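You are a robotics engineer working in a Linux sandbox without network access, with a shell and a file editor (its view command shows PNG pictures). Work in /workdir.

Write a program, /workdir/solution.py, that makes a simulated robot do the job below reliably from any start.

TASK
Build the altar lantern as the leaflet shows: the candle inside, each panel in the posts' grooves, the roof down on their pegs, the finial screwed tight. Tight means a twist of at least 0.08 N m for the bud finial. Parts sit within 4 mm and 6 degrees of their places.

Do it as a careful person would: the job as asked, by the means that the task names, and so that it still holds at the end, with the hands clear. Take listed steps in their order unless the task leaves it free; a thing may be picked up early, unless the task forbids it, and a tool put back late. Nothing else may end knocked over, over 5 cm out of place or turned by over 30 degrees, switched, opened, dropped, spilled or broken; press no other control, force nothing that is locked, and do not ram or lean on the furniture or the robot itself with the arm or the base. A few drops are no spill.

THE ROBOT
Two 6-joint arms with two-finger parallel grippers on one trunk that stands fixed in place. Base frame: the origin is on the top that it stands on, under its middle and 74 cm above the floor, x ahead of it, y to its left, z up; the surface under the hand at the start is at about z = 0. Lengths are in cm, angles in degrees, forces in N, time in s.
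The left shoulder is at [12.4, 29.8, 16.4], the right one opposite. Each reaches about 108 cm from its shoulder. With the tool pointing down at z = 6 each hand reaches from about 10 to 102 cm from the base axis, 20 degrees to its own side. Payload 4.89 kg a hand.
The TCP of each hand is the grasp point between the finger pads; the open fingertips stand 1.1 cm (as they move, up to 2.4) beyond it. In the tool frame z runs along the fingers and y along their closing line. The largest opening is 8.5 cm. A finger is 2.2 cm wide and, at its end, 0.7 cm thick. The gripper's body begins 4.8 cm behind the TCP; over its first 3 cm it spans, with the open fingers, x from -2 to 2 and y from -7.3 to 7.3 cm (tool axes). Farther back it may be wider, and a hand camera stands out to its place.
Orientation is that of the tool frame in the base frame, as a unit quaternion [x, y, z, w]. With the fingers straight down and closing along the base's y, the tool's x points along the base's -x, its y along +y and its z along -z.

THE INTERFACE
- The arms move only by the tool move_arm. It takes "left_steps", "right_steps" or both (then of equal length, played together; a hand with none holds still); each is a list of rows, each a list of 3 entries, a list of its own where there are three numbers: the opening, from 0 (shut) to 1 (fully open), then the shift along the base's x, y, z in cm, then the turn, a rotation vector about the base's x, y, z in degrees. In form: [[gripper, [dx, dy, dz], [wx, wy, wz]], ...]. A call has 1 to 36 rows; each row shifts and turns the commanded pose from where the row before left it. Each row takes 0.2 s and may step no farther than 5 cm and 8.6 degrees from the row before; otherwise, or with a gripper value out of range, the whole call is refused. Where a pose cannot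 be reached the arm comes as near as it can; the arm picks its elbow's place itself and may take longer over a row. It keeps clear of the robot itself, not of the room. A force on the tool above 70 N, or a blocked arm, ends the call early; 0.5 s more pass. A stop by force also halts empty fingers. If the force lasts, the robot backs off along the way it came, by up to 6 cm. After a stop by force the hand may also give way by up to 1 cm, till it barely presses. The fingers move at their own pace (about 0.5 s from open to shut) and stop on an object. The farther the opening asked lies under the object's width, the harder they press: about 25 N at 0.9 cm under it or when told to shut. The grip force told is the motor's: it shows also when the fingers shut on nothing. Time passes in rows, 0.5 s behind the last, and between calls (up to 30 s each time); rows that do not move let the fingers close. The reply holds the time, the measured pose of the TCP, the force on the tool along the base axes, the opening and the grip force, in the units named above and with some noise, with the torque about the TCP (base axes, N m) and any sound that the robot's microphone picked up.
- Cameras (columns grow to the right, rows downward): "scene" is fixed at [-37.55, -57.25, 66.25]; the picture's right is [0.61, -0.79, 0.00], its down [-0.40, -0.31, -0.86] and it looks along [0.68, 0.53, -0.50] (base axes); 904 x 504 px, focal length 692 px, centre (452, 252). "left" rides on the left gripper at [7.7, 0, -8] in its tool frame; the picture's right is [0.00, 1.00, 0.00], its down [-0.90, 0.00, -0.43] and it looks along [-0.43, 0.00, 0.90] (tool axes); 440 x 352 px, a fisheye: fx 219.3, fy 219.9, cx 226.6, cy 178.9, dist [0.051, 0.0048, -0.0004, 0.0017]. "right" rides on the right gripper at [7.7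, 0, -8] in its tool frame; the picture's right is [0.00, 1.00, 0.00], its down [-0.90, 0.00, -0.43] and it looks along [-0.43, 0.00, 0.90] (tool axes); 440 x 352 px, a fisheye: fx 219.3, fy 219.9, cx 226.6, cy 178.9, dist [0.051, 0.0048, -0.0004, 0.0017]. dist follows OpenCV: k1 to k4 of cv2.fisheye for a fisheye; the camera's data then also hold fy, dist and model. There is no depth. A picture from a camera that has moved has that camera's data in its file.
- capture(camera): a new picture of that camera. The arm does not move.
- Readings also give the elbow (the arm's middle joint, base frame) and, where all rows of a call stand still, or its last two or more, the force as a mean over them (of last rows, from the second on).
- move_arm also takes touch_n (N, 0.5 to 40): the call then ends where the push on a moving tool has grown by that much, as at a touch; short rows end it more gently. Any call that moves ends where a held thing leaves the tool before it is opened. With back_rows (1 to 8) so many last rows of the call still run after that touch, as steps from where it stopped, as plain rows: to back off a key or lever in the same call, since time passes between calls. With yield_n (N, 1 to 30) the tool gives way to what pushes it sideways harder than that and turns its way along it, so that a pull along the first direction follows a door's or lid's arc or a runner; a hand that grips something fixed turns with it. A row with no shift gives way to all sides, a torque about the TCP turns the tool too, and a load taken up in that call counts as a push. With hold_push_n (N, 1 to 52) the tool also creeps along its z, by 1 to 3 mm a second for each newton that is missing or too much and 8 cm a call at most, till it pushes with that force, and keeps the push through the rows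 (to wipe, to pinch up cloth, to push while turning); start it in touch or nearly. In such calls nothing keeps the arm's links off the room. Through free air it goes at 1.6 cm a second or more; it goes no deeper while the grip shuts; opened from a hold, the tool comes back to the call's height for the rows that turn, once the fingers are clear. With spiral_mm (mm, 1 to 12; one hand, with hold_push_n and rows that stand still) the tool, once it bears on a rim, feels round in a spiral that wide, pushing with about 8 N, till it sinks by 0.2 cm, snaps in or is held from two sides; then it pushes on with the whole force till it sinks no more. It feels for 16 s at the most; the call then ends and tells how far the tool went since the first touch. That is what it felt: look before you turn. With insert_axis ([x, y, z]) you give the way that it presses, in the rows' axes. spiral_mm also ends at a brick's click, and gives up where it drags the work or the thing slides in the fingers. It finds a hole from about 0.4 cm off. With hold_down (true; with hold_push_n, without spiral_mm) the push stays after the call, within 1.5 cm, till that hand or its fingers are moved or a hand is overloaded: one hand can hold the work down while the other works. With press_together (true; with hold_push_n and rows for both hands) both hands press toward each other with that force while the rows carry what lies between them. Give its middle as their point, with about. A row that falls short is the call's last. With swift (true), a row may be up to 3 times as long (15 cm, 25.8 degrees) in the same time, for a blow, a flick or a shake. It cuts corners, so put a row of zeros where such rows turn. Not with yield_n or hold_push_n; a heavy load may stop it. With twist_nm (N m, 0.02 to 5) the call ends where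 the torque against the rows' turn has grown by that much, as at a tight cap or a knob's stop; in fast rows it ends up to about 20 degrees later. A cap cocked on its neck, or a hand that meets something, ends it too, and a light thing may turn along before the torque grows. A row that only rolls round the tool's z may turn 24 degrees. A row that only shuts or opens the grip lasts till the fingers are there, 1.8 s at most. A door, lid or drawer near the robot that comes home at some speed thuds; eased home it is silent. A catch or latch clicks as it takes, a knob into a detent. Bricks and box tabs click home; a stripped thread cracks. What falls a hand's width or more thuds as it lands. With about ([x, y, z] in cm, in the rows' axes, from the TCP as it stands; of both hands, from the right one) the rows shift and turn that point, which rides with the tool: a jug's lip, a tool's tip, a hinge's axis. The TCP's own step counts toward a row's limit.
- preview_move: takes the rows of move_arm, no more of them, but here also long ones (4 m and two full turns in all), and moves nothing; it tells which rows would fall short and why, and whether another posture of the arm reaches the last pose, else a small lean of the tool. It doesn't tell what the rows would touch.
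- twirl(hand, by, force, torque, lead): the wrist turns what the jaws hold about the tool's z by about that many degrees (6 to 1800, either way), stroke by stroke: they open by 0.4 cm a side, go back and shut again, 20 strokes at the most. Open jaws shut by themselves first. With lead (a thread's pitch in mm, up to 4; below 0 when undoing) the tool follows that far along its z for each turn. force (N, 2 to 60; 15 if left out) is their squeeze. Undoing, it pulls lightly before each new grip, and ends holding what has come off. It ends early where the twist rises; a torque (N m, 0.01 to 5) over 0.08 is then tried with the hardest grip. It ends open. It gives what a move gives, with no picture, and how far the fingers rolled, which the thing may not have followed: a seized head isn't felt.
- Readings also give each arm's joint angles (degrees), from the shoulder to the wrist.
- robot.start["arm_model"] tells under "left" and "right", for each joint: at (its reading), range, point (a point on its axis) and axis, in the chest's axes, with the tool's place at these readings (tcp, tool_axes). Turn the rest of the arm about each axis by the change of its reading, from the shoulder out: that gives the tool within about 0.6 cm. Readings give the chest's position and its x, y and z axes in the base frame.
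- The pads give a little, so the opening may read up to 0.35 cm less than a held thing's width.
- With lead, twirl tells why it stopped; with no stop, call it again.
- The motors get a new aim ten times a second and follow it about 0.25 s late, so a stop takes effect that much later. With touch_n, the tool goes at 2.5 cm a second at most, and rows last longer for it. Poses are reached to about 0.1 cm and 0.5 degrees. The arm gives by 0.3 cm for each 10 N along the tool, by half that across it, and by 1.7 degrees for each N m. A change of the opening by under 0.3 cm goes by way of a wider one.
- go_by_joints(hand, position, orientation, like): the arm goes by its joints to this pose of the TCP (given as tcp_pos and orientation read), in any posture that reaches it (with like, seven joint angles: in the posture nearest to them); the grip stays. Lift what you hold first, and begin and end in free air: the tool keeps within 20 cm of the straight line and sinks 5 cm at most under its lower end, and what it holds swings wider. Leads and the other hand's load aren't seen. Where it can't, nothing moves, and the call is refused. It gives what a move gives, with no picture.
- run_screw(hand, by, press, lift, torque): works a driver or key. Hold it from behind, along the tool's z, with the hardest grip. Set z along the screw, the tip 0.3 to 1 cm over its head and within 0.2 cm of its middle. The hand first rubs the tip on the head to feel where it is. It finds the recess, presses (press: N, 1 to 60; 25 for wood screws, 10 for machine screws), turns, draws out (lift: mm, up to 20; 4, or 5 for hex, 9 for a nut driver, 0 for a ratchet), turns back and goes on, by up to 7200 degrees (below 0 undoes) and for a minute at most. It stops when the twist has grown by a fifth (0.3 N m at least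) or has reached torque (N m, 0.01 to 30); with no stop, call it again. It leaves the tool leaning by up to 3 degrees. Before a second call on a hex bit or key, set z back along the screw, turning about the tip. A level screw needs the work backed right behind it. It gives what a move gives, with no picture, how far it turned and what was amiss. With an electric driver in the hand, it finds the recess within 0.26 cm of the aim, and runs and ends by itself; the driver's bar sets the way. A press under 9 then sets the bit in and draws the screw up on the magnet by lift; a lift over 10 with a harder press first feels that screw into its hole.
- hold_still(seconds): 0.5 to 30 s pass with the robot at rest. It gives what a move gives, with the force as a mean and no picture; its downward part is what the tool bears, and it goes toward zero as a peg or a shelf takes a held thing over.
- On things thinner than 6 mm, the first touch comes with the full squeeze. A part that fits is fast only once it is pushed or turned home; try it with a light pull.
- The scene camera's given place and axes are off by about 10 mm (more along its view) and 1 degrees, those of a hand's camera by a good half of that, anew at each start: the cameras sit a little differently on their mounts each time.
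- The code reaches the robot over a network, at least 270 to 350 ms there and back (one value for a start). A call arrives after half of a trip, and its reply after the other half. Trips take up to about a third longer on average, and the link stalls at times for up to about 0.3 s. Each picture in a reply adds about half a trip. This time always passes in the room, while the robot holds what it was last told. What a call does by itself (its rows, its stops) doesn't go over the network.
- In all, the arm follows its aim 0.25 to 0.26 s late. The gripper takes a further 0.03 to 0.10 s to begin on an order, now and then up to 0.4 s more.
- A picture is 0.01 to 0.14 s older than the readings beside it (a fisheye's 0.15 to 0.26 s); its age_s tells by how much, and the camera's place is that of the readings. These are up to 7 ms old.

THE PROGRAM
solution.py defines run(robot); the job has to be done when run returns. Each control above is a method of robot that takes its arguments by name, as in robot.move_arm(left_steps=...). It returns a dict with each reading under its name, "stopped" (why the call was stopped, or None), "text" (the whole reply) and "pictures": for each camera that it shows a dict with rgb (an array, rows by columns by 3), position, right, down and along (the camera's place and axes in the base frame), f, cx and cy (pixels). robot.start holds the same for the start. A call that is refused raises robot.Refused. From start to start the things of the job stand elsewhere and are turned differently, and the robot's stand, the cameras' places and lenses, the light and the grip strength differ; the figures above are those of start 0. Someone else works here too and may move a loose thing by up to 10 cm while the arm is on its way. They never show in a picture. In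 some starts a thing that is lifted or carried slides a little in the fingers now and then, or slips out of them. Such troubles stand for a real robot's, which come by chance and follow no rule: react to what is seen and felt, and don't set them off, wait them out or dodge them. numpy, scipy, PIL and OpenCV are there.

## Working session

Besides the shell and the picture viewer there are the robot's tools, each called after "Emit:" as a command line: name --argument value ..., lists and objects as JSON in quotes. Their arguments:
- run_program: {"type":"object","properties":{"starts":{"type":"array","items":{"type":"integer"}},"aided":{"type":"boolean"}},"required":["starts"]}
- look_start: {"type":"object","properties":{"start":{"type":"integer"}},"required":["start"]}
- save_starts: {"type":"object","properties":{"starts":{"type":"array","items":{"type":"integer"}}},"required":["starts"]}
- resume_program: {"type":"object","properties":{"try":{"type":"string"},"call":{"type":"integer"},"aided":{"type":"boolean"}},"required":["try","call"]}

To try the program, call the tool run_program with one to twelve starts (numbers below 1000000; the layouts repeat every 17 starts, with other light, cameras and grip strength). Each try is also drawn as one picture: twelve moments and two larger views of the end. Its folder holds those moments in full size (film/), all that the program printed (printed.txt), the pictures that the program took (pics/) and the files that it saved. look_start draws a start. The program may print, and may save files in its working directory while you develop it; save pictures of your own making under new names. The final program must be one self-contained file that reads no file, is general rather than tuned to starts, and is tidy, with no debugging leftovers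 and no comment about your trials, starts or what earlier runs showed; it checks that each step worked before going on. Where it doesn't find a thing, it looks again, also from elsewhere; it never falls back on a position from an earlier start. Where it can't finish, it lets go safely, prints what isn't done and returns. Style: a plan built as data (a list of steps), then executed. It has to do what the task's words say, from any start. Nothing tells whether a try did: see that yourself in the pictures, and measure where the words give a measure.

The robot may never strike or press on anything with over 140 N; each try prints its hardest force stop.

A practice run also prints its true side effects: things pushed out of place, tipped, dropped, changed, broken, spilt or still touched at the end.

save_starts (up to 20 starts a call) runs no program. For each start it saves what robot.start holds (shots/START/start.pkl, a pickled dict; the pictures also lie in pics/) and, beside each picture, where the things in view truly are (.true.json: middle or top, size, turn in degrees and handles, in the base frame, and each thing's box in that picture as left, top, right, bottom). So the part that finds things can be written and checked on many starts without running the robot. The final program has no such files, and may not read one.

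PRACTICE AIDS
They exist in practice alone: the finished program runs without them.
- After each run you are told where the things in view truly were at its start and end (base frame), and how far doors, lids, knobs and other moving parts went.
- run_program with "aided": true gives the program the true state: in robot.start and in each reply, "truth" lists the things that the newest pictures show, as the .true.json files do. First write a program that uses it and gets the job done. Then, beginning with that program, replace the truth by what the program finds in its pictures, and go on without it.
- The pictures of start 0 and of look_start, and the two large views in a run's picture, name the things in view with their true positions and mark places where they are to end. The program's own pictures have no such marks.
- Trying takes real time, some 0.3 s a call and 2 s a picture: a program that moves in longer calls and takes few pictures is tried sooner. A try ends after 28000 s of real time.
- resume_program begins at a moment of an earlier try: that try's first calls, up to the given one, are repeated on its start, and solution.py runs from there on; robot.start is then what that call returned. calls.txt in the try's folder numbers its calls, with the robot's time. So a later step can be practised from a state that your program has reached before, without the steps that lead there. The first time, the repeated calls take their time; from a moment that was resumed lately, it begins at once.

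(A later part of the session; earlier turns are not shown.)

```bash
cd /workdir; cat src/c_shapes.py src/f_bench.py
```

```text
# ---------------------------------------------------------------- the kit's shapes

def polygon(corners):
    return heading(np.arange(corners) * 360.0 / corners)[:, :2]


def segment(first, last, inner):
    """An outline of an arc of the unit circle, closed through a point on the x axis."""
    return np.vstack([heading(np.linspace(first, last, 7))[:, :2], [inner, 0]])


def rectangle(length, width):
    return np.array([[1, -1], [1, 1], [-1, 1], [-1, -1]]) * [length / 2, width / 2]


class Solid:
    """A convex body: an outline scaled at each of its levels (z, scale), with points along its edges."""

    def __init__(self, paint, outline, levels, at=np.eye(4), weight=1.0, fewest=4):
        self.paint, self.weight = paint, weight
        rings = apply(at, [np.c_[outline * scale, np.full(len(outline), z)] for z, scale in levels])
        after = np.roll(rings, -1, axis=1)
        sides = unit(np.cross(after[:-1] - rings[:-1], rings[1:] - rings[:-1]))
        normals = np.vstack([-at[:3, 2], sides.reshape(-1, 3), at[:3, 2]])
        anchors = np.vstack([rings[0, 0], rings[:-1].reshape(-1, 3), rings[-1, 0]])
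        self.planes = np.c_[normals, -np.sum(normals * anchors, 1)]
        self.corners = rings.reshape(-1, 3)
        self.centre = self.corners.mean(0)
        self.radius = np.linalg.norm(self.corners - self.centre, axis=1).max()
        faces = np.concatenate([np.broadcast_to(normals[0], sides[:1].shape), sides,
                                np.broadcast_to(normals[-1], sides[:1].shape)])
        level = np.concatenate([rings, after, faces[:-1], faces[1:]], -1)
        rising = np.concatenate([rings[:-1], rings[1:], sides, np.roll(sides, 1, axis=1)], -1)
        marks = []
        for a, b, first, second in np.vstack([level.reshape(-1, 12), rising.reshape(-1, 12)]).reshape(-1, 4, 3):
            length = np.linalg.norm(b - a)
            if length > 0.08:
                count = max(int(length / 0.3), fewest if len(outline) == 4 and length > 0.4 else 1)
                marks += [[a + (b - a) * (k + 0.5) / count, (b - a) / length, first, second] for k in range(count)]
        self.marks = np.array(marks)


ROUND, HEXAGON = polygon(24), polygon(6)
BASE_TOP, POST_CIRCLE = 3.2, 6.6
TENON, POST_TOP, POST_LENGTH = 2.0, 12.0, 13.0
PANEL_HEIGHT, PANEL_THICKNESS = 10.0, 0.52
KNOB_TOP, STUD_TOP = 5.2, 6.3
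SLOTS = {'post': [(x, y, 0.5) for x in (-2.3, 2.3) for y in (-4.5, 0, 4.5)],
         'panel': [(0, y, 0.4) for y in (-7.5, -4.5, -1.5, 1.5, 4.5, 7.5)]}

SHAPES = {
    'base': [Solid('walnut', HEXAGON, [(1.0, 8.55), (3.0, 8.65), (BASE_TOP, 8.45)]),
             Solid('brass', ROUND, [(3.5, 2.5), (3.8, 2.5)], weight=0),
             Solid('walnut', ROUND, [(BASE_TOP, 2.05), (3.81, 2.05)], weight=0),
             *[Solid('hollow', rectangle(0.78, 1.18), [(3.1, 1), (BASE_TOP + 0.005, 1)],
                     upright(*POST_CIRCLE * heading(a)[:2], 0, a), weight=3) for a in range(0, 360, 60)]],
    'candle': [Solid('wax', ROUND, [(0.1, 1.88), (4.2, 1.92)]),
               Solid('gilt', polygon(8), [(4.2, 0.3), (5.0, 0.45), (6.2, 0.05)], weight=0)],
    'post': [*[Solid('ebony', segment(*arc), [(TENON, 1), (POST_TOP, 1)])
               for arc in ((0, 103, 0.34), (-103, 0, 0.34), (135, 225, -0.32))],
             *[Solid('hollow', outline, [(TENON + 0.1, 1), (POST_TOP - 0.1, 1)], weight=0)
               for outline in (0.99 * segment(103, 105, 0.3), 0.99 * segment(-105, -103, 0.3), 0.7 * polygon(12))],
             Solid('ebony', rectangle(0.8, 1.2), [(0, 0.8), (0.15, 1), (TENON, 1)]),
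             Solid('ebony', polygon(8), [(POST_TOP - 0.2, 0.36), (12.55, 0.36), (POST_LENGTH, 0.14)])],
    'panel': [Solid('gilt', rectangle(5.76, PANEL_THICKNESS), [(0, 1), (PANEL_HEIGHT, 1)], fewest=10)],
    'roof': [Solid('red', HEXAGON, [(1.05, 9.5), (1.45, 9.55), (3.6, 1.6)]),
             Solid('walnut', ROUND, [(3.55, 1.72), (KNOB_TOP, 1.62)]),
             Solid('brass', polygon(8), [(KNOB_TOP, 0.25), (STUD_TOP, 0.25)], weight=0)],
    'finial': [Solid('brass', ROUND, [(0.1, 1.33), (1.0, 1.35), (1.4, 1.2)]),
               Solid('brass', ROUND, [(1.4, 1.2), (2.1, 1.31), (3.0, 0.93), (4.1, 0.05)])],
    'post rack': [Solid('pine', rectangle(8.8, 14.0), [(0, 1), (2.4, 1)])],
    'panel rack': [Solid('pine', rectangle(7.6, 18.6), [(0, 1), (2.2, 1)]),
                   *[Solid('hollow', rectangle(5.9, 0.6), [(2.1, 1), (2.205, 1)], upright(x, y), weight=0) for x, y, _ in SLOTS['panel']]],
}


def finger_solids(opening):
    """The fingers and their links as the hand's camera sees them, in the tool frame."""
    y, z = opening / 2, fingertip(opening)
    boxes = [(2.3, y, y + 1.3, z - 4.0, z + 0.1), (3.0, y + 0.1, y + 2.2, z - 6.0, z - 2.2),
             (4.0, y + 0.1, y + 3.8, z - 7.0, z - 4.2), (4.0, 0.9, 7.3, -9.0, z - 6.0)]
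    return [Solid('robot', rectangle(length, far - near), [(low, 1), (high, 1)], upright(0, sign * (near + far) / 2))
            for length, near, far, low, high in boxes for sign in (-1, 1)]


class Part:
    """A rigid thing, placed in the frame of what carries it."""

    def __init__(self, kind, local, carrier=None, solids=None):
        self.kind, self.local, self.carrier = kind, local, carrier
        self.solids = SHAPES[kind] if solids is None else solids

    @property
    def pose(self):
        return self.local if self.carrier is None else self.carrier.pose @ self.local

    @property
    def root(self):
        return self if self.carrier is None else self.carrier.root

    @property
    def corners(self):
        return np.vstack([solid.corners for solid in self.solids if solid.weight])

    @property
    def middle(self):
        return (self.corners[:, 2].min() + self.corners[:, 2].max()) / 2 * UP

    @property
    def astray(self):
        """Whether it leans, or belongs in a slot and stands in none."""
        return self.pose[2, 2] < 0.985 or (self.carrier is None and self.kind in SLOTS)

    @property
    def lies(self):
        return self.pose[2, 2] < 0.75

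    def rides_on(self, other):
        return self is other or (self.carrier is not None and self.carrier.rides_on(other))

    def hand_over(self, carrier):
        self.local = self.pose if carrier is None else np.linalg.inv(carrier.pose) @ self.pose
        self.carrier = carrier


def outline(parts, cell=1.0):
    """A point for each cell of space that the edges of some parts pass through."""
    points = np.vstack([np.zeros((0, 3))] + [apply(part.pose, solid.marks[:, 0]) for part in parts for solid in part.solids])
    points = points[np.argsort(-points[:, 2])]
    return points[np.unique(np.floor(points / cell), axis=0, return_index=True)[1]]


def columns_of(parts):
    """Columns (x, y, top) under the edges of some parts."""
    points = outline(parts)
    points = points[np.argsort(-points[:, 2])]
    return points[np.unique(np.floor(points[:, :2]), axis=0, return_index=True)[1]]


# ---------------------------------------------------------------- the bench

# For each thing: the slices in which it is looked for, and the turn after which it looks the same from afar.
SEARCHES = {'base': ((2,), 60), 'roof': ((2,), 60), 'post rack': ((2, 5, 10), 180), 'panel rack': ((2, 5, 10), 180),
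            'candle': ((2, 4), 0), 'finial': ((1.2, 2), 0)}
STATIONS = [(25, 45, 80), (18, 38, 170), (15, 10, 190), (42, 8, -70), (42, 25, 10)]
NO_LOAD = np.zeros((0, 4))


def stations(side):
    """Points from which to look over the left (1) or the right (-1) half of the bench."""
    return [(x, side * y, side * yaw) for x, y, yaw in STATIONS]


def level_play(thing, shift, turn, rise=0, tilt=0):
    """The play of a thing about its middle, in level axes; a lying post may also roll."""
    pivot = np.linalg.inv(thing.pose) @ upright(*apply(thing.pose, thing.middle), bearing(thing.pose[:3, 2]))
    return thing, (shift, shift, rise, 8 if thing.kind == 'post' and thing.lies else tilt, tilt, turn), pivot


class Bench:
    """What the robot knows of its bench: where things are, and how its arms get about."""

    def __init__(self, robot):
        self.robot = robot
        self.arms = [Arm(robot, side) for side in ('right', 'left')]
        self.things = {kind: Part(kind, np.eye(4)) for kind in SEARCHES}
        self.parts = [*self.things.values()]
        self.parts += [Part(kind, frame(slot), self.things[f'{kind} rack']) for kind in SLOTS for slot in SLOTS[kind]]
        self.missing = [*self.things.values()]
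        self.clutter, self.cells = np.zeros((0, 3)), np.zeros((0, 2))
        self.leans = []
        self.active = None

    def other(self, arm):
        return self.arms[arm is self.arms[0]]

    def group(self, root):
        return [part for part in self.parts if part.rides_on(root)]

    def scene(self, *left_out):
        """The parts whose places are known, without those on some roots."""
        return [part for part in self.parts if not any(part.rides_on(root) for root in [*left_out, *self.missing])]

    def columns(self, *left_out):
        return np.vstack([self.clutter, columns_of(self.scene(*left_out, *[arm.hand for arm in self.arms]))])

    # Getting about.

    def surroundings(self, arm, *left_out):
        other = self.other(arm)
        return Obstacles(self.columns(*left_out), np.vstack([MAST, other.spheres(other.pose)]))

    def sweep(self, arm, swing):
        """The poses by which the tucked arm swings toward a bearing, as far as they are clear."""
        start = float(arm.swing(arm.pose)[0])
        poses = [arm.in_plane(angle, 27, 52) for angle in np.linspace(start, swing, int(abs(swing - start) / 6) + 2)]
        scene = Obstacles(self.columns(), MAST), arm.width, arm.load
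        return [poses[0], *itertools.takewhile(lambda pose: arm.clearance(pose, *scene) > 0.8, poses[1:])]

    def parking(self, arm):
        return self.sweep(arm, arm.inward * 110)

    def make_way(self, arm):
        """Parks the other arm behind the trunk."""
        other = self.other(arm)
        poses = self.parking(other)
        if np.linalg.norm(poses[-1][:3] - other.pose[:3]) > 2:
            self.travel(other, poses[0])
            other.follow(poses)
        self.active = arm

    def way(self, arm, goal):
        """The best way to a pose, from the parking place too: (clearance, poses)."""
        lead = [arm.pose]
        if arm.inward * arm.swing(arm.pose)[0] > 80 and arm.pose[2] > 50:
            lead = self.sweep(arm, arm.inward * np.clip(arm.inward * arm.swing(goal)[0], 0, 60))
        room, poses = arm.route(lead[-1], goal, self.surroundings(arm), max(arm.width, arm.grip), arm.load)
        return room, poses if poses is None else np.vstack([*lead[1:], poses])

    def travel(self, arm, goal):
        room, poses = self.way(arm, goal)
        log('travel', arm.side, np.array(goal), 'room %.1f' % room)
        if room < 0.5:
            raise Trouble(f'the {arm.side} arm has no clear way')
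        arm.follow(poses)

    def withdraw(self):
        """Draws the working hand up, clear of the work."""
        if self.active:
            self.travel(self.active, raised(self.active.pose, np.clip(45 - self.active.pose[2], 0, 12)))

    # Looking.

    def look(self, arm):
        """Takes a picture; the camera's given axes are finer than the arm's reading, but lean by a steady amount."""
        picture = self.robot.capture(camera=arm.side)['pictures'][arm.side]
        tool = arm.tool.copy()
        axes = Rotation.from_matrix(np.transpose([picture[name] for name in ('right', 'down', 'along')]))
        tool[:3, :3] = axes.as_matrix() @ CAMERA[:3, :3].T
        self.leans.append(turn_between(tool, arm.tool))
        tool[:3, :3] = frame(turn=np.median(self.leans, 0))[:3, :3] @ tool[:3, :3]
        arm.hand.local = tool
        root, middle, _, _ = arm.shape(arm.pose, arm.width, NO_LOAD)
        other = self.other(arm)
        view = View(picture, tool, arm.mount, arm.width, np.vstack([MAST, root[0], middle[0, :-8], other.spheres(other.pose)]))
        keep(self, arm, view, picture)
        return view

    def look_at(self, arm, target, distance, yaws, aside=0.0):
        """A view of a point from the first of these sides that can be reached, or None."""
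        for yaw in yaws:
            camera = tool_frames(tool_pose(ORIGIN, yaw)) @ CAMERA
            room, poses = self.way(arm, tool_pose(target - apply(camera, (aside, 0, distance)), yaw))
            if room > 1.5 and not arm.refuses(poses):
                arm.follow(poses)
                return self.look(arm)
        return None

    def look_round(self, arm, stations, distance):
        """Views of points on the bench, each (x, y, yaw) from about that side."""
        views = [self.look_at(arm, np.array([x, y, 0]), distance, yaw + np.array([0, 30, -30, 60, -60])) for x, y, yaw in stations]
        return [view for view in views if view]

    def sight(self, view, thing):
        """Follows a thing, with all that it carries, in a view; tells False if the view shows it gone."""
        before = thing.local
        share, amount = track([view], self.group(thing), self.scene(), Play(level_play(thing, 0.25, 1.5)))
        log('sight', thing.kind, '%.2f %.0f' % (share, amount), six(np.linalg.inv(before) @ thing.local))
        if share < 0.55 or amount < 15:
            thing.local = before
        return share > 0.3 or amount < 15

    def fit(self, thing, views, *play):
        """Fits a roughly placed thing to the views that show it best; tells what share of its edges agrees."""
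        group, scene = self.group(thing), self.scene() + self.group(thing)
        shown = [Edges(view, group, scene, 1).weight.sum() for view in views]
        best = [views[index] for index in np.argsort(shown)[::-1][:4]]
        track(best, group, scene, Play(level_play(thing, *play)))
        return refine(best, group, scene, Play(level_play(thing, *play)), 3)[0]

    def candidates(self, survey, thing):
        levels, period = SEARCHES[thing.kind]
        return survey.candidates(self.group(thing), levels, np.arange(0, max(period, 1), 6) - period / 2, columns_of(self.scene()))

    def sketch(self, views):
        """Places the large things roughly, by their colours and shapes alone."""
        survey = Survey(views, 0.5)
        for thing in [thing for thing in self.missing if SEARCHES[thing.kind][1]]:
            for score, pose in self.candidates(survey, thing)[:1]:
                log('sketch', thing.kind, round(float(score), 2), np.r_[pose[:2, 3], bearing(pose[:3, 0])])
                if score > 0.4:
                    thing.local = pose
                    self.missing.remove(thing)

    def find(self, views):
        """Places those missing things whose colours and edges the views show."""
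        survey = Survey(views, 0.5)
        for thing in [thing for thing in self.missing if thing.kind in SEARCHES]:
            trials = []
            for score, pose in self.candidates(survey, thing):
                for flip in (0, 180) if thing.kind == 'post rack' else (0,):
                    thing.local = pose @ upright(0, 0, 0, flip)
                    trials.append((score, self.fit(thing, views, 0.7, 5), thing.local))
            log('find', thing.kind, [(round(float(a), 2), round(float(b), 2), np.r_[c[:2, 3], bearing(c[:3, 0])]) for a, b, c in trials])
            trials = [trial for trial in trials if trial[1] > 0.6]
            if trials:
                thing.local = max(trials, key=lambda trial: trial[0] * trial[1])[2]
                self.missing.remove(thing)

    def map_clutter(self, views):
        feet = [arm.foot[:2] for arm in self.arms] + [MAST[0, :2]]
        survey, known = Survey(views, 1.0), columns_of(self.scene())
        self.clutter = survey.clutter(known, feet)
        bench = binary_erosion((survey.slice(1, 'bench') > 0.5) | survey.footprint(known), iterations=2)
        self.cells = survey.grid[bench & (survey.grid[..., 0] > -1)]

    def set_camera(self, arm):
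        """Learns how an arm's camera sits on its mount from views of the base; returns them, or none if they disagree."""
        base = self.things['base']
        top = apply(base.pose, BASE_TOP * UP)
        swing = arm.swing(tool_pose(top, 0))[0]
        views = [self.look_at(arm, top, distance, swing + roll + np.array([0, 20, -20, 40, -40]), aside)
                 for roll, distance, aside in ((-150, 25, 0), (-90, 32, 9), (-30, 25, 0), (30, 32, -9), (90, 25, 0), (150, 32, 9))]
        views = [view for view in views if view]
        scene, edges = self.scene(), []
        for view in views:
            edges.append(Edges(view, [base], scene, 24))
            play = Play((base, (0.8, 0.8, 0.6, 0, 0, 2.5), OWN))
            play.hunt(edges[-1:])
            play.set(0 * play.now)
        if len(views) >= 3:
            play = Play((arm.mount, (0.6, 0.6, 0.8, 0.6, 0.6, 0.6), OWN), level_play(base, 1, 3))
            play.solve(edges, (20, 8, 3, 1.5))
            share, _ = refine(views, [base], scene, play)
            log('calibrate', arm.side, len(views), round(share, 2), play.now, np.r_[base.pose[:2, 3], bearing(base.pose[:3, 0])])
            if share > 0.8:
                return views
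            play.set(0 * play.now)
        return []

    def calibrate(self, arm):
        """Sets an arm's camera, looking for the base anew while that fails; returns the views that served."""
        base = self.things['base']
        for distance in (55, 48, 40):
            if base in self.missing:
                self.sketch(self.look_round(arm, stations(1) + stations(-1), distance))
            if base not in self.missing:
                views = self.set_camera(arm)
                if views:
                    return views
                self.missing.append(base)
        raise Trouble(f'the {arm.side} camera does not show the base')

    def explore(self):
        """Finds the kit and whatever else stands about, and sets both cameras; returns the views taken."""
        views = []
        for arm in self.arms:
            arm.unfold()
        for arm in self.arms:
            swing = float(arm.swing(arm.pose)[0])
            arm.follow([raised(arm.pose, 38 - arm.pose[2])])
            for roll, out in ((-135, 40), (-45, 45), (45, 34), (135, 42)):
                arm.follow(arm.leg(arm.unwound(arm.pose), arm.in_plane(swing, out, 44, arm.inward * roll)))
                views.append(self.look(arm))
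        self.sketch(views)
        self.map_clutter(views)
        for arm in self.arms:
            self.make_way(arm)
            views += self.look_round(arm, stations(-arm.inward), 55) + self.calibrate(arm)
        self.missing = [*self.things.values()]
        self.find(views)
        self.map_clutter(views)
        return views
```

```bash
cd /workdir; cat src/g_build.py src/h_plan.py src/y_run.py
```

```text
# ---------------------------------------------------------------- handling the parts

# height: of the TCP over the part's foot; bite: how far the fingers reach down its sides;
# opening, shut, width: of the jaws before, asked and when holding; turns, pitches: of the tool about the part, best first;
# period: the turn after which the part fits its place again; twists: what eases it past the rim of its place;
# play: how it may shift in the jaws (a panel shows the camera only its edge, so its slide is felt instead).
Handling = namedtuple('Handling', 'height bite opening shut width turns pitches period twists play')
ANY_TURN = range(0, 360, 30)
ROUND_PLAY, DANGLING_PLAY = (0.1, 0.02, 0.15, 0, 1.0, 0), (0.05, 0.05, 0.1, 5.0, 1.5, 1.0)
STANDING = {
    'candle': Handling(3.6, 2.8, 6.0, 2.9, 3.75, ANY_TURN, (0, 20, 35), 30, (), ROUND_PLAY),
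    'post': Handling(11.5, 2.9, 3.4, 1.0, 2.0, (0, 10, -10, 180), (0, 15), 360, (2, -4, 6, -8), (0.05, 0.02, 0.15, 0.1, 1.0, 4.0)),
    'panel': Handling(9.2, 3.2, 1.7, 0.0, 0.5, (0, 180), (0, 15), 180, (), None),
    'roof': Handling(5.95, 1.5, 5.0, 2.2, 3.4, ANY_TURN, (0,), 60, (1.5, -3), (0.1, 0.02, 0.1, 0.1, 1.0, 2.0)),
    'finial': Handling(2.75, 1.7, 4.6, 1.8, 2.65, ANY_TURN, (0, 20, 35), 30, (), ROUND_PLAY),
}
SLANTS = (45, 60, -60, 30, -45, -30, 75, -75, 90, -90, 15, 0, 105)
LYING = {
    'candle': STANDING['candle']._replace(height=2.6, bite=1.0, pitches=SLANTS),
    'post': STANDING['post']._replace(height=9.5, bite=1.0, opening=4.0, pitches=SLANTS, period=180),
    'panel': STANDING['panel']._replace(height=8.0, bite=1.0, opening=7.2, shut=4.8, width=5.76, pitches=SLANTS, twists=(1.5, -3),
                                        play=(0.1, 0.02, 0.15, 0.3, 3.0, 0.5)),
    'finial': STANDING['finial']._replace(height=1.9, bite=0.8, pitches=SLANTS),
}
HOVER, LIFT = 3.2, 3.0
PROBES = [ORIGIN] * 2 + [radius * heading(angle + 450 * radius) for radius in (0.1, 0.2) for angle in (0, 180, 90, 270)]
THREAD_PITCH, THREAD_TURNS, TIGHT = 0.1, 6, 0.12
ATTEMPTS = 5

# A grasp is the tool's frame in the part's, and the turn with which the part is then set down.
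Grasp = namedtuple('Grasp', 'arm how local spin')
Step = namedtuple('Step', 'name action kind onto local entry')


def grip_frame(how, turn, pitch):
    return tool_frames(tool_pose((how.height + 0.012 * abs(pitch) * (how.bite > 1)) * UP, turn, pitch))


def holds(part):
    """The ways for a hand to hold a part as it stands, leans or lies: (handling, the tool's frame in the part's, awkwardness)."""
    found, how = [], STANDING[part.kind]
    stands = part.pose[2, 2] > 0.995 if part.kind in SLOTS else not part.lies
    for turn, pitch in itertools.product(how.turns, how.pitches if stands else ()):
        found.append((how, grip_frame(how, turn, pitch), pitch / 10 + 0.6 * how.turns.index(turn) * (part.kind == 'post')))
    if part.astray and part.kind in LYING:
        how = LYING[part.kind]
        down = np.copysign(1, -part.pose[2, 1]) * heading(90) if part.kind == 'panel' else heading(bearing(-part.pose[2]))
        under = (PANEL_THICKNESS if part.kind == 'panel' else how.width) / 2
        lowers = (0, 2) if part.kind in SLOTS else (0,)
        for turn, pitch, lower in itertools.product(bearing(down) + np.array([0, 180]), how.pitches, lowers):
            tool = frame(-lower * UP) @ grip_frame(how, turn, pitch)
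            # The fingertips stop short of what the part lies or leans on.
            tips = apply(tool, np.c_[rectangle(2.2, how.width), np.full(4, fingertip(how.width))])
            beyond = down * np.sign(tool[:3, 2] @ down + 0.01)
            tool = frame(-max((tips @ beyond).max() - under + 0.08, 0) * beyond) @ tool
            if (part.pose @ tool)[2, 2] < -0.45:
                found.append((how, tool, 0.15 * (how.pitches.index(pitch) + lower) + 5 * stands))
    return found


def deepened(how, tool, places, scene):
    """A hold by the fingertips, made as much deeper as there is room behind the part in each of some places."""
    tips = np.c_[np.vstack([rectangle(2.2, how.width + more) for more in (-1, 0, 1.4)]), np.full(12, fingertip(how.width))]
    room = min(leeway(apply(place @ tool, tips), (place @ tool)[:3, 2], scene).min() for place in places)
    return tool @ frame(np.clip(room - 0.1, 0, 0.7) * UP)


def standoff(part, grasp):
    """How far over its grip the open hand stands to look at a part."""
    over = outline([part])[:, 2].max() - (part.pose @ grasp.local)[2, 3]
    return max(over + fingertip(grasp.how.opening) + 2.0, 4.0)


def load_of(part, in_hand):
    """Spheres, in the tool frame, of a part that is held like this."""
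    points = outline([Part(part.kind, in_hand)], 1.5)
    return np.c_[points, np.full(len(points), 0.4)]


class Builder(Finder):
    """Takes parts and sets them in their places."""

    turns = 0.0  # that the finial has made on its thread
    gripped = None  # the held part's frame in the hand, and the width of the jaws, when they shut

    def grasps(self, part, seat):
        """The ways to take a part and to set it down, best first: (cost, grasp)."""
        # The fingers are known to fit between a standing part's neighbours on its rack and on the lantern.
        columns = [self.columns(), self.columns(part if part.astray else part.root), self.columns(part, (seat.onto or part).root)]
        ways, rated = [], []
        for how, local, awkward in holds(part):
            for spin in range(0, 360, how.period):
                places = part.pose, place_of(seat, spin)
                hold = deepened(how, local, places, self.scene(part)) if how is LYING['panel'] else local
                ways.append((how, hold, spin, awkward, *[pose_of(place @ hold) for place in places]))
        for arm in self.arms:
            other = self.other(arm)
            spheres = np.vstack([MAST, other.spheres(self.parking(other)[-1])])
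            every, by_source, by_seat = [Obstacles(each, spheres) for each in columns]
            known = {}

            def room(pose, near, opening):
                key = (near, *np.round(pose, 2))
                if key not in known:
                    known[key] = min(arm.clearance(pose, near, opening, NO_LOAD),
                                     arm.clearance(raised(pose, 14), every, opening, NO_LOAD), 3.0)
                return known[key]

            for how, hold, spin, awkward, take, put in ways:
                near_seat = by_seat if how is STANDING[part.kind] else by_source
                least = min(room(take, by_source, how.opening), room(put, near_seat, how.opening))
                if least > -0.5 * part.astray:
                    rolls = np.array([wrap(pose[3] - arm.swing(pose)[0]) for pose in (take, put)])
                    cost = (np.abs(rolls).sum() + np.ptp(rolls)) / 600 + 1.5 * (arm is not self.active) + awkward
                    rated.append((cost - least + 3 * (least < 0.4), Grasp(arm, how, hold, spin)))
        rated.sort(key=lambda entry: entry[0])
        log('grasps', [(g.arm.side[0], pose_of(g.local)[3::2], g.spin, round(float(cost), 1)) for cost, g in rated[:3]], len(rated))
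        return rated

    def approach(self, part, seat):
        """Brings the open hand over a part by the best grasp whose whole way is clear; returns that grasp."""
        grasps = [grasp for _, grasp in self.grasps(part, seat)]
        for arm in dict.fromkeys(grasp.arm for grasp in grasps):
            self.make_way(arm)
            tried = []
            for grasp in [grasp for grasp in grasps if grasp.arm is arm]:
                take, put = pose_of(part.pose @ grasp.local), pose_of(place_of(seat, grasp.spin) @ grasp.local)
                if len(tried) == 24 or sum(np.allclose(take, earlier) for earlier in tried) == 2:
                    continue
                tried.append(take)
                arm.grip = grasp.how.opening
                room, there = self.way(arm, raised(take, standoff(part, grasp)))
                scene = self.surroundings(arm, part), grasp.how.width, load_of(part, np.linalg.inv(grasp.local))
                spare, over = arm.route(raised(take, LIFT), raised(put, seat.entry + HOVER), *scene)
                log('approach', arm.side, pose_of(grasp.local)[3::2], grasp.spin, 'room %.1f %.1f' % (room, spare))
                if min(room, spare) > 0.5 and not arm.refuses(there, [take], over, [put]):
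                    arm.follow(there)
                    return grasp
        raise Cramped(f'no arm can take the {part.kind} to its place')

    def come_to(self, part, seat):
        """Approaches a part until a look from there shows it, and the loose things beside it, in their places."""
        gone = [thing for thing in (self.things['base'], part.root) if thing in self.missing]
        for _ in range(4):
            for thing in gone:
                if thing in self.missing:
                    self.search(thing)
            grasp = self.approach(part, seat)
            view = self.look(grasp.arm)
            near = [thing for thing in self.scene(part) if thing.kind in LOOSE and thing.carrier is None
                    and part.carrier is None and np.linalg.norm(thing.pose[:2, 3] - part.pose[:2, 3]) < 20]
            gone = [thing for thing in (part.root, *near) if not self.sight(view, thing)]
            if not gone:
                return grasp
            self.missing += gone
        raise Trouble(f'the {part.kind} is not where it was seen')

    def sight_held(self, view, part, grasp):
        """Follows how the held part sits in the jaws; tells how far it has slid down."""
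        how, (first, width) = grasp.how, self.gripped
        pivot = upright(0, 0, how.height, bearing(first[1, :3]) - 90)
        if grasp.arm.width < width - 0.1:
            play, guesses = DANGLING_PLAY, [first @ frame((0.3 - how.bite) * UP)]
        elif how.play:
            play, guesses = how.play, [part.local] + [first @ frame(-slide * UP) for slide in np.arange(0.4, how.bite, 0.4)]
        else:
            return 0.0
        trials = [(0.45, guesses[0])]
        for guess in guesses:
            part.local = guess
            share, _ = track([view], [part], self.scene(), Play((part, play, pivot)))
            trials.append((share - 0.06 * (guess is not guesses[0]), part.local))
        part.local = max(trials, key=lambda trial: trial[0])[1]
        log('held', part.kind, np.array([t[0] for t in trials[1:]]), 'foot', part.local[:3, 3] - first[:3, 3], 'turn', turn_between(first, part.local))
        slide = (first[:3, 3] - part.local[:3, 3]) @ first[:3, 2]
        if slide < 0.25:
            part.local = part.local @ frame(slide * UP)
        return slide

    def reach_down(self, part, grasp):
        """Lowers the open hand round the part that it stands over; returns the pose aimed at."""
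        arm, pose = grasp.arm, pose_of(part.pose @ grasp.local)
        if arm.glide(raised(pose, standoff(part, grasp) - 1.2)) or arm.lower(arm.pose[2] - pose[2] - 0.8, 0.5, 6) or arm.glide(pose):
            arm.rise(standoff(part, grasp))
            raise Trouble(f'the fingers met something by the {part.kind}')
        return pose

    def take(self, part, grasp):
        """Shuts the hand that stands over a part on it."""
        arm, pose = grasp.arm, self.reach_down(part, grasp)
        sits = np.linalg.inv(arm.tool) @ part.pose
        arm.set_grip(grasp.how.shut)
        if abs(arm.width - grasp.how.width) > 0.35:
            self.release(part, grasp, None)
            raise Trouble(f'the fingers did not get the {part.kind}')
        part.carrier, part.local = arm.hand, np.linalg.inv(tool_frames(pose)) @ part.pose
        part.local[[0, 2], 3] = sits[[0, 2], 3]
        arm.load, self.gripped = load_of(part, part.local), (part.local, arm.width)

    def lift(self, part, grasp):
        """Lifts a part, and checks that it has come along."""
        grasp.arm.rise(LIFT)
        if self.sight_held(self.look(grasp.arm), part, grasp) > grasp.how.bite / 4:
            raise Trouble(f'the {part.kind} slid in the fingers')

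    def seat_pose(self, part, seat, grasp):
        """The pose of the tool that puts the held part on a seat."""
        return pose_of(place_of(seat, grasp.spin) @ np.linalg.inv(part.local))

    def feel_in(self, part, grasp, seated, entry):
        """Lowers the held part past the rim of its place and presses it home; tells whether it got there."""
        arm, foot, rim = grasp.arm, part.local[:3, 3], max(entry - 0.45, 0.28)

        def height():
            return arm.pose[2] - seated[2]

        touched = height() > entry and (arm.glide(raised(seated, entry + 0.4), foot) or arm.lower(height() - rim + 0.4, 0.12, 4))
        log('ENTRY', touched, 'foot mm', foot_off(arm, seated, foot))
        if height() > entry + 0.35:
            # It meets the rim early, so it has slid down in the jaws.
            part.local = part.local @ frame((entry - height()) * UP)
            return False
        for twist in (0, *grasp.how.twists):
            if height() > rim:
                arm.push(7, 5, twist, foot)
                log('PUSHED', twist, 'foot mm', foot_off(arm, seated, foot))
        if height() > rim:
            return False
        touched = touched and height() < 0.18 or arm.lower(height() + grasp.how.bite, 0.35, 5)
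        for force in (8, 14):
            if height() > 0.18:
                arm.push(force, 8 + int(2.5 * height()))
        log('HOME', touched, 'foot mm', foot_off(arm, seated, foot))
        return touched and height() < max(entry / 3, 0.28)

    def insert(self, part, seat, grasp):
        """Carries the held part to a seat and feels it in, looking again after each miss."""
        arm = grasp.arm
        for probe in PROBES:
            seated = self.seat_pose(part, seat, grasp)
            if np.linalg.norm(arm.pose[:2] - seated[:2]) > 1:
                self.travel(arm, raised(seated, seat.entry + HOVER))
            view = self.look(arm)
            self.sight_held(view, part, grasp)
            if seat.onto and not self.sight(view, seat.onto):
                self.missing.append(seat.onto.root)
                self.search(seat.onto.root)
                continue
            seated = self.seat_pose(part, seat, grasp)
            seated[:3] += apply(upright(0, 0, 0, seated[3]), probe)
            log('PROBE', part.kind, 10 * probe)
            if self.feel_in(part, grasp, seated, seat.entry):
                return
            arm.rise(self.seat_pose(part, seat, grasp)[2] + seat.entry + 2 - arm.pose[2])
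        raise Trouble(f'the {part.kind} does not go into its place')

    def release(self, part, grasp, seat):
        """Opens the hand and draws it off a part that is now on a seat, or (None) somewhere unknown."""
        arm = grasp.arm
        arm.set_grip(grasp.how.opening)
        arm.load = NO_LOAD
        if seat:
            part.carrier, part.local = seat.onto, seat.local @ upright(0, 0, 0, grasp.spin)
        else:
            self.lose(part)
        arm.rise(standoff(part, grasp), 1.0)

    def put_back(self, part, grasp, origin):
        """Returns a held part to where it came from; failing that, sets it down on whatever is under it."""
        grasp = grasp._replace(spin=0)
        try:
            self.insert(part, origin, grasp)
        except Trouble as trouble:
            origin, down = None, isinstance(trouble, Slipped)
            with suppress(Trouble):
                while not down and part.pose[2, 3] > -0.5:
                    down = grasp.arm.lower(5, 0.4, 4)
        self.release(part, grasp, origin)

    def move(self, part, seat):
        """Takes a part to a seat; the hand is open and clear of it afterwards, whatever happened."""
        grasp = self.come_to(part, seat)
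        origin = self.seat_of(part)
        self.seats[part] += [origin, seat]
        self.take(part, grasp)
        try:
            self.lift(part, grasp)
            self.insert(part, seat, grasp)
        except Slipped:
            self.release(part, grasp, None)
            raise
        except Trouble:
            self.put_back(part, grasp, origin)
            raise
        self.release(part, grasp, seat)

    def inspect(self, part):
        """Checks that a part stands on its seat."""
        view, seated = self.look(self.active), part.local
        self.sight(view, part.carrier)
        spin = 3 if STANDING[part.kind].period > 30 else 0
        share, amount = track([view], [part], self.scene(), Play((part, (0.1, 0.1, 0.2, 0.5, 0.5, spin), OWN)))
        log('INSPECT', part.kind, '%.2f %.0f' % (share, amount), six(np.linalg.inv(seated) @ part.local))
        off, part.local = np.linalg.norm(part.local[:3, 3] - seated[:3, 3]), seated
        if share < 0.5 or off > 0.35:
            self.lose(part)
            raise Trouble(f'the {part.kind} is not seen in its place')

    def effort(self, part, seat):
        """The cost of the best grasp that takes a part to a seat; a panel's foot is from now on the end that serves better."""
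        ends = []
        for part.local in [part.local] + [turned(part, part.local, (0, 180, 0))] * (part.kind == 'panel'):
            ends.append((min([cost for cost, _ in self.grasps(part, seat)], default=np.inf), part.local))
        cost, part.local = min(ends, key=lambda end: end[0])
        return cost

    def clear_spots(self, part):
        """Seats for a part where the bench has most room."""
        cells = self.cells[(np.abs(self.cells - [32, 0]) < [16, 50]).all(1)]
        room = cdist(cells, np.vstack([self.columns(part), *[arm.foot for arm in self.arms]])[:, :2]).min(1)
        for _ in range(3):
            spot = cells[room.argmax()]
            room[np.linalg.norm(cells - spot, axis=1) < 12] = 0
            yield from (Seat(None, upright(*spot, 0, yaw), 0.3) for yaw in range(0, 180, 45))

    def stand_up(self, part):
        """Stands a post or panel that is astray in its rack; where that is too cramped, first on a clear spot."""
        slot = self.seats[part][0]
        with suppress(Cramped):
            self.effort(part, slot)
            return self.move(part, slot)
        for spot in sorted(self.clear_spots(part), key=lambda spot: self.effort(part, spot))[:4]:
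            with suppress(Cramped):
                self.effort(part, spot)
                self.move(part, spot)
                break
        self.move(part, slot)

    def mount(self, part, seat):
        """Sets a part in its place."""
        if part in self.missing:
            self.search(part)
            if part.carrier is seat.onto and abs(part.local[2, 3] - seat.local[2, 3]) < 0.01:
                return
        if part.astray and part.kind in SLOTS:
            self.stand_up(part)
        self.move(part, seat)
        self.inspect(part)

    def approach_upright(self, part):
        """Brings the open hand over a part so that the wrist has most room to roll; returns that grasp."""
        how = STANDING[part.kind]
        rolls = np.linspace(-110, 110, 12)[:, None] * tool_pose(ORIGIN, 1)
        for arm in (self.active, self.other(self.active)):
            self.make_way(arm)
            arm.grip = how.opening
            scene = self.surroundings(arm, part.root), how.opening, NO_LOAD
            grasps = [Grasp(arm, how, grip_frame(how, turn, 0), 0) for turn in range(0, 360, 15)]
            rooms = [arm.clearance(pose_of(part.pose @ grasp.local) + rolls, *scene) for grasp in grasps]
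            grasp = grasps[np.argmax(rooms)]
            pose = pose_of(part.pose @ grasp.local)
            room, there = self.way(arm, raised(pose, standoff(part, grasp)))
            log('upright', arm.side, 'room %.1f %.1f' % (room, max(rooms)))
            if min(room, max(rooms)) > 0.5 and not arm.refuses(there, [pose]):
                arm.follow(there)
                return grasp
        raise Trouble(f'no arm has room to turn the {part.kind}')

    def screw(self, part, seat):
        """Turns the part that rests on its stud until it is tight."""
        if part in self.missing:
            self.mount(part, self.seats[part][-1])
        grasp = self.approach_upright(part)
        arm = grasp.arm
        self.inspect(part)
        pose, before = self.reach_down(part, grasp), self.turns
        for _ in range(2 * THREAD_TURNS):
            stopped = arm.twirl(360, TIGHT, THREAD_PITCH)
            self.turns += arm.reply['fingers rolled'] / 360
            log('TWIRL', self.turns, arm.pose - pose, stopped)
            if stopped:
                break
            arm.glide(tool_pose(pose[:3] - THREAD_PITCH * (min(self.turns, THREAD_TURNS) - before) * UP, arm.pose[3]))
        tight = 'twist' in stopped and self.turns > THREAD_TURNS - 1
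        self.seats[part].append(seat._replace(local=seat.local @ frame(THREAD_PITCH * max(THREAD_TURNS - self.turns, 0) * UP)))
        self.release(part, grasp, self.seats[part][-1])
        if not tight:
            raise Trouble(f'the {part.kind} is not tight after {self.turns:.1f} turns')

    def perform(self, step):
        """Does a step of the plan, trying again after trouble."""
        base = self.things['base']
        part = self.things.get(step.kind) or next(part for part in self.parts if part.kind == step.kind and not part.rides_on(base))
        for _ in range(ATTEMPTS):
            try:
                return step.action(self, part, Seat(self.things[step.onto], step.local, step.entry))
            except Trouble as trouble:
                print(f'{step.name}: {trouble}')
                log('TROUBLE', trouble)
        raise Trouble(f'{step.name} failed {ATTEMPTS} times')


# ---------------------------------------------------------------- the plan

PANEL_CIRCLE = POST_CIRCLE * np.cos(np.radians(30))
PLAN = [
    Step('candle', Builder.mount, 'candle', 'base', upright(0, 0, BASE_TOP), 0.6),
    *[Step(f'post {n + 1}', Builder.mount, 'post', 'base',
           upright(0, 0, 0, 60 * n) @ upright(POST_CIRCLE, 0, BASE_TOP - TENON), TENON) for n in range(6)],
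    *[Step(f'panel {n + 1}', Builder.mount, 'panel', 'base',
           upright(0, 0, 0, 60 * n + 30) @ upright(PANEL_CIRCLE, 0, BASE_TOP, 90), PANEL_HEIGHT) for n in range(6)],
    Step('roof', Builder.mount, 'roof', 'base', upright(0, 0, 13.25), 1.0),
    Step('finial on its stud', Builder.mount, 'finial', 'roof', upright(0, 0, 5.85), 0.45),
    Step('finial tight', Builder.screw, 'finial', 'roof', upright(0, 0, 5.25), 0),
]


def run(robot):
    builder, to_do = Builder(robot), list(PLAN)
    try:
        builder.take_stock()
        while to_do:
            log('STEP', to_do[0].name, 'cpu %.0f' % time.process_time())
            builder.perform(to_do[0])
            to_do.pop(0)
    except (Trouble, robot.Refused) as trouble:
        print(f'Stopped: {trouble}. Not done: {", ".join(step.name for step in to_do)}.')
        log('CRASH', traceback.format_exc())
    with suppress(Trouble, robot.Refused):
        builder.withdraw()
```

```bash
cd /workdir; cat src/f_find.py src/z_dev.py src/x_dev.py; cat flog.sh t21.py t30.py
```

```text
# ---------------------------------------------------------------- finding what was moved or dropped

# A seat is a place on something (None: the bench), and how far over it the part first meets its rim.
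Seat = namedtuple('Seat', 'onto local entry')
LOOSE = ('candle', 'roof', 'finial')


def place_of(seat, spin=0):
    return (OWN if seat.onto is None else seat.onto.pose) @ seat.local @ upright(0, 0, 0, spin)


def turned(part, pose, turn):
    """A pose of a part after a turn about its middle, in its own axes."""
    return pose @ frame(part.middle, turn) @ frame(-part.middle)


def settled(part, pose, scene=()):
    """The same pose, raised or lowered until the part rests on the bench or on other parts."""
    points = apply(pose, outline([Part(part.kind, OWN)], 0.3))
    points[:, :2] += 0.15 * (points.mean(0) - points)[:, :2]
    return frame(-leeway(points, -UP, scene).min() * UP) @ pose


def lookalikes(part, pose, scene):
    """Poses in which a part fills about the same space."""
    if part.kind in ('candle', 'finial'):
        here = frame(apply(pose, part.middle) - part.middle)
        return [settled(part, turned(part, here, turn), scene) for turn in (ORIGIN, *90 * heading(np.arange(0, 360, 30)))]
    spins = {'post': range(0, 360, 30), 'roof': (0, 20, 40), 'panel': (0,)}[part.kind]
    ends = [pose] if part.kind == 'panel' else [pose, turned(part, pose, (0, 180, 0))]
    return [turned(part, end, spin * UP) for end in ends for spin in spins]


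def at_rest(part, scene):
    """The pose near its own in which a part stands or lies flat, or None."""
    up = part.pose[2, :3]
    rest = UP if not part.lies else np.sign(up) * [0, 1, 0] if part.kind == 'panel' else unit(up * [1, 1, 0])
    pose = settled(part, turned(part, part.pose, np.degrees(np.cross(rest, up))), scene)
    off = np.linalg.norm(apply(pose, part.corners) - apply(part.pose, part.corners), axis=1).max()
    return pose if off < 0.6 and up @ rest > 0.95 else None


class Finder(Bench):
    """Looks for things that are not where they were."""

    def __init__(self, robot):
        super().__init__(robot)
        self.seats = {part: [Seat(part.carrier, part.local, part.carrier.corners[:, 2].max() - part.local[2, 3])]
                      if part.carrier else [] for part in self.parts}

    def seat_of(self, part):
        entries = [seat.entry for seat in self.seats[part] if seat.onto and seat.onto is part.carrier]
        return Seat(part.carrier, part.local, entries[-1] if entries else 0.3)

    def lose(self, part):
        part.hand_over(None)
        self.missing.append(part)

    def fallen(self, part, views):
        """Likely poses of a part anywhere over the bench: (how well the views bear it out, pose)."""
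        scene = self.scene()
        traces = Traces(views, part.solids[0].paint, scene, self.clutter)
        others = [apply(other.pose, other.middle) for other in scene]
        for peak in traces.peaks(self.cells):
            for part.local in lookalikes(part, traces.fill(part, peak), scene):
                share = self.fit(part, views, 0.4, 4, 0.4, 4) if at_rest(part, scene) is None else 0
                rest = at_rest(part, scene)
                if rest is not None:
                    part.local = rest
                    share = self.fit(part, views, 0.4, 4) + 0.05
                middle = apply(part.pose, [part.middle])
                log('locate trial', round(float(share), 2), middle[0], part.pose[:3, 2], rest is not None)
                if cdist(middle, others).min() > 1.0 and traces.merits(part, part.pose[None, :3, :3], middle) > 0:
                    yield share, part.local

    def locate(self, part, views):
        """Places a part that has left the hand: on or in a seat that it has been at, or wherever it has fallen."""
        trials = [(0.65, part.local)]
        for part.local in [place for place in map(place_of, self.seats[part]) if place[2, 2] > 0.99]:
            trials.append((self.fit(part, views, 0.1, 2, 0.8, 0.5) + 0.1, part.local))
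        log('locate seats', [round(float(t[0]), 2) for t in trials[1:]])
        if max(share for share, _ in trials) < 0.95:
            trials += self.fallen(part, views)
        best = np.argmax([share for share, _ in trials])
        part.local = trials[best][1]
        log('LOCATE', part.kind, round(float(trials[best][0]), 2), apply(part.pose, part.middle), part.pose[:3, 2])
        if best == 0:
            return
        self.missing.remove(part)
        for seat in [seat for seat in self.seats[part] if seat.onto]:
            off = np.linalg.inv(place_of(seat)) @ part.pose
            if part.carrier is None and np.hypot(*off[:2, 3]) < 0.5 and -0.5 < off[2, 3] < seat.entry and off[2, 2] > 0.995:
                part.carrier, part.local = seat.onto, seat.local @ (off if off[2, 3] > 0.35 else OWN)

    def search(self, thing):
        """Looks for a missing thing: round where it was, round its seats, and then all over the bench."""
        spots = []
        for x, y in [place[:2, 3] for place in (thing.pose, *map(place_of, self.seats[thing][::-1]))]:
            if all(np.hypot(x - spot[0][0], y - spot[0][1]) > 8 for spot in spots):
                spots.append([(x, y, yaw) for yaw in range(-135, 180, 90)])
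        if not len(self.active.load):
            self.withdraw()
            self.active.set_grip(FULL_OPENING)
        views = []
        for spot, distance in [*zip(spots, itertools.repeat(40)), (stations(1) + stations(-1), 48)]:
            views += self.look_round(self.active, spot, distance)
            if views and self.seats[thing]:
                self.locate(thing, views)
            elif views:
                self.find(views)
            if thing not in self.missing:
                return
        raise Trouble(f'the {thing.kind} is not to be found')

    def take_stock(self):
        """Explores the bench, and looks again for what that did not show."""
        views = self.explore()
        for thing in list(self.missing):
            if thing in self.missing:
                self.search(thing)
            self.map_clutter(views)

FAULTS = {}
exec(open('/workdir/faults.py').read())
START = int(os.getcwd().split('start')[-1].split('_')[0]) if 'start' in os.getcwd() else -1
PENDING = {k: list(v) for k, v in FAULTS.get(START, {}).items()}
NOW = [None]
def fault(kind):
    todo = PENDING.get(NOW[0])
    if todo and todo[0][0] == kind:
        log('INJECT', NOW[0], todo[0]); return todo.pop(0)[1]
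_locate = Finder.locate
def locate(self, part, views):
    _locate(self, part, views); c = apply(part.pose, part.middle)
    T = [t for t in self.active.reply.get('truth', []) + OUT[-1].get('shot', []) if part.kind in t['name'] and 'rack' not in t['name'] and 'centre' in t]
    if T:
        t = min(T, key=lambda t: np.linalg.norm(c - t['centre'])); log('   TRUE', t['centre'], 'tilt', t.get('tilt'), 'off %.2f' % np.linalg.norm(c - t['centre']), 'found' if part not in self.missing else 'NOT found', 'carrier', part.carrier and part.carrier.kind)
Finder.locate = locate
_perform, _lift, _travel = Builder.perform, Builder.lift, Builder.travel
def perform(self, step): NOW[0] = step.name; return _perform(self, step)
def regrip(self, part, grasp, s):
    arm = grasp.arm; arm.set_grip(grasp.how.opening); arm.rise(s); arm.set_grip(grasp.how.shut)
def let_fall(arm):
    grip = arm.grip; arm.set_grip(min(arm.width + 1.0, 8.5)); arm.set_grip(grip); raise Slipped('it slipped out of the fingers')
def lift(self, part, grasp):
    s = fault('slide')
    if s: regrip(self, part, grasp, s)
    s = fault('late slide')
    if s: regrip(self, part, grasp, s); return grasp.arm.rise(LIFT)
    h = fault('fall')
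    if h: grasp.arm.rise(h); let_fall(grasp.arm)
    m = fault('miss')
    if m:
        arm = grasp.arm; arm.rise(m[0]); arm.follow([tool_pose(arm.pose[:3] + m[1] * heading(bearing(self.things['panel rack'].pose[:3, 1])), arm.pose[3]) + [0, 0, 0, 0, m[2], 0]]); let_fall(arm)
    return _lift(self, part, grasp)
def travel(self, arm, goal):
    k = fault('carry') if len(arm.load) else None
    if k is not None:
        k, side = k
        poses = self.way(arm, goal)[1][:k + 2] + np.r_[side * heading(arm.pose[3] + 90), 0, 0, 0]; F = [arm.aim, *tool_frames(poses)]
        steps = [[(arm.grip if i < k else min(arm.width + 0.8, 8.5)) / 8.5, (U[:3, 3] - T[:3, 3]).tolist(), turn_between(T, U).tolist()] for i, (T, U) in enumerate(zip(F, F[1:]))]
        arm.read(self.robot.move_arm(**{arm.side + '_steps': steps})); arm.aim = arm.tool.copy(); log('   dropped at', arm.pose, arm.reply['stopped'])
        arm.set_grip(arm.grip); raise Slipped('it slipped out of the fingers')
    f = fault('drop') if len(arm.load) else None
    if f is None: return _travel(self, arm, goal)
    room, poses = self.way(arm, goal)
    d = np.linalg.norm(poses[:, :2] - poses[0, :2], axis=1)
    arm.follow(poses[:int(np.argmax(d >= f * d[-1])) + 1]); let_fall(arm)
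Builder.perform, Builder.lift, Builder.travel = perform, lift, travel

real_run = run
def run(robot):
    try: real_run(robot)
    except Exception:
        import traceback; log('CRASH', traceback.format_exc())
    finally: dump()

import pickle, time, os
np.set_printoptions(precision=2, suppress=True, linewidth=220)
OUT = []
import builtins
def log(*a):
    with open('log.txt', 'a') as f: builtins.print(*a, file=f)
def dump(): pickle.dump(OUT, open('explore.pkl', 'wb'))
def trace(arm, rows, options):
    r = arm.reply
    extra = [l for l in r['text'].split('\n') if not l.startswith(('t:', 'left_', 'right_', 'chest', 'right joints', 'left joints', 'stopped', 'head pan'))]
    log(f"   [{r['t']:.0f}] {arm.side[0]} {len(rows)}r {options or ''} pose={arm.pose} miss={10 * (arm.tool[:3, 3] - arm.aim[:3, 3])} F={arm.force} w={arm.width} g={r[arm.side + '_gripper_force']}", (r['stopped'] or '')[:150], extra or '')
def truth(r):
    T = {}
    for t in r.get('truth', []): T.setdefault(t['name'], []).append(t)
    return T

def keep(bench, arm, view, picture):
    view.raw = picture['rgb']; view.index = len(OUT)
    log(f'   look #{len(OUT)}')
    OUT.append(dict(side=arm.side, pic=picture, tool=arm.tool.copy(), width=arm.width, arms=view.arms, mount=arm.mount.local.copy(),
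                    truth=arm.reply.get('truth'), clutter=bench.clutter, cells=bench.cells, lost=[bench.parts.index(p) for p in bench.missing], seats=[[(None if s.onto is None else bench.parts.index(s.onto), s.local, s.entry) for s in bench.seats[p]] for p in bench.parts], missing=[p.kind for p in bench.missing],
                    parts=[(p.kind, p.local.copy(), None if p.carrier is None else bench.parts.index(p.carrier) if p.carrier in bench.parts else 'hand') for p in bench.parts]))
def six(T): return np.r_[T[:3, 3], Rotation.from_matrix(T[:3, :3]).as_rotvec(degrees=True)]
def foot_off(arm, seated, foot): return 10 * apply(upright(0, 0, 0, -seated[3]), apply(arm.tool, foot) - apply(tool_frames(seated), foot))
import traceback
#!/bin/bash
# usage: flog.sh run step
awk -v s="STEP $2" 'index($0,s)==1{p=1;print;next} /^STEP/{p=0} p' runs/$1/log.txt | grep -vE "preview|^   look|^travel|^   \[" | cut -c1-${3:-190}
from t28 import *
import multiprocessing as mp
def one(a):
    run,(step,looks,c,l)=a
    b,part,V=at_look(run,looks[0],len(looks)); del L[:]; b.locate(part,V); p=apply(part.pose,part.middle)
    out=f"{run[-3:]} {step} {l[8:].split('off')[0]} off {np.linalg.norm(p-c):.2f} {'MISSING' if part in b.missing else ''}"
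    if part in b.missing or not part.astray: return out
    def move(part,seat):
        nonlocal out
        g=b.approach(part,seat); out+=f"\n    move {g.arm.side} {pose_of(g.local).round(1)[[1,2,3,5]]} {pose_of(part.pose@g.local).round(0)} -> {pose_of(place_of(seat,g.spin)@g.local).round(0)} {[l for l in L if l.startswith('grasps')][-1][-12:]} {L[-2][-14:]}"; part.carrier,part.local=seat.onto,seat.local@upright(0,0,0,g.spin)
    b.move=move; t=time.time()
    try: b.stand_up(part)
    except Trouble as e: out+=f'\n    FAIL {e}'
    return out+' %.0fs'%(time.time()-t)
if __name__=='__main__':
    jobs=[]
    for a in sys.argv[1:]:
        if ':' in a: r,k=a.split(':'); jobs.append((r,losses(r)[int(k)]))
        else: jobs+=[(r.split('/')[-1],x) for r in sorted(glob.glob(f'runs/{a}*')) for x in losses(r.split('/')[-1])]
    with mp.Pool(2) as P:
        for r in P.imap(one,jobs): print(r,flush=True)
from t28 import *
run,k=sys.argv[1].split(':'); step,looks,c,l=losses(run)[int(k)]; b,part,V=at_look(run,looks[0],len(looks)); b.locate(part,V); print(L[-1])
slot=b.seats[part][0]
for end in range(2):
  print('end',end,part.pose[:3,2])
  for how,local,aw in holds(part):
    take=pose_of(part.pose@local); row=[]
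    for arm in b.arms:
        other=b.other(arm); sph=np.vstack([MAST,other.spheres(b.parking(other)[-1])]); ev,by=Obstacles(b.columns(),sph),Obstacles(b.columns(part),sph)
        row.append(arm.gaps(take,by,how.opening,NO_LOAD).round(1))
        row.append(np.array([arm.clearance(pose_of(place_of(slot,s)@local),by,how.opening,NO_LOAD) for s in (0,180)]).round(1))
    if max(row[0].min(),row[2].min())>-1.2: print(pose_of(local).round(0)[[2,3,5]],take.round(0),*row)
  part.local=turned(part,part.local,(0,180,0))
```

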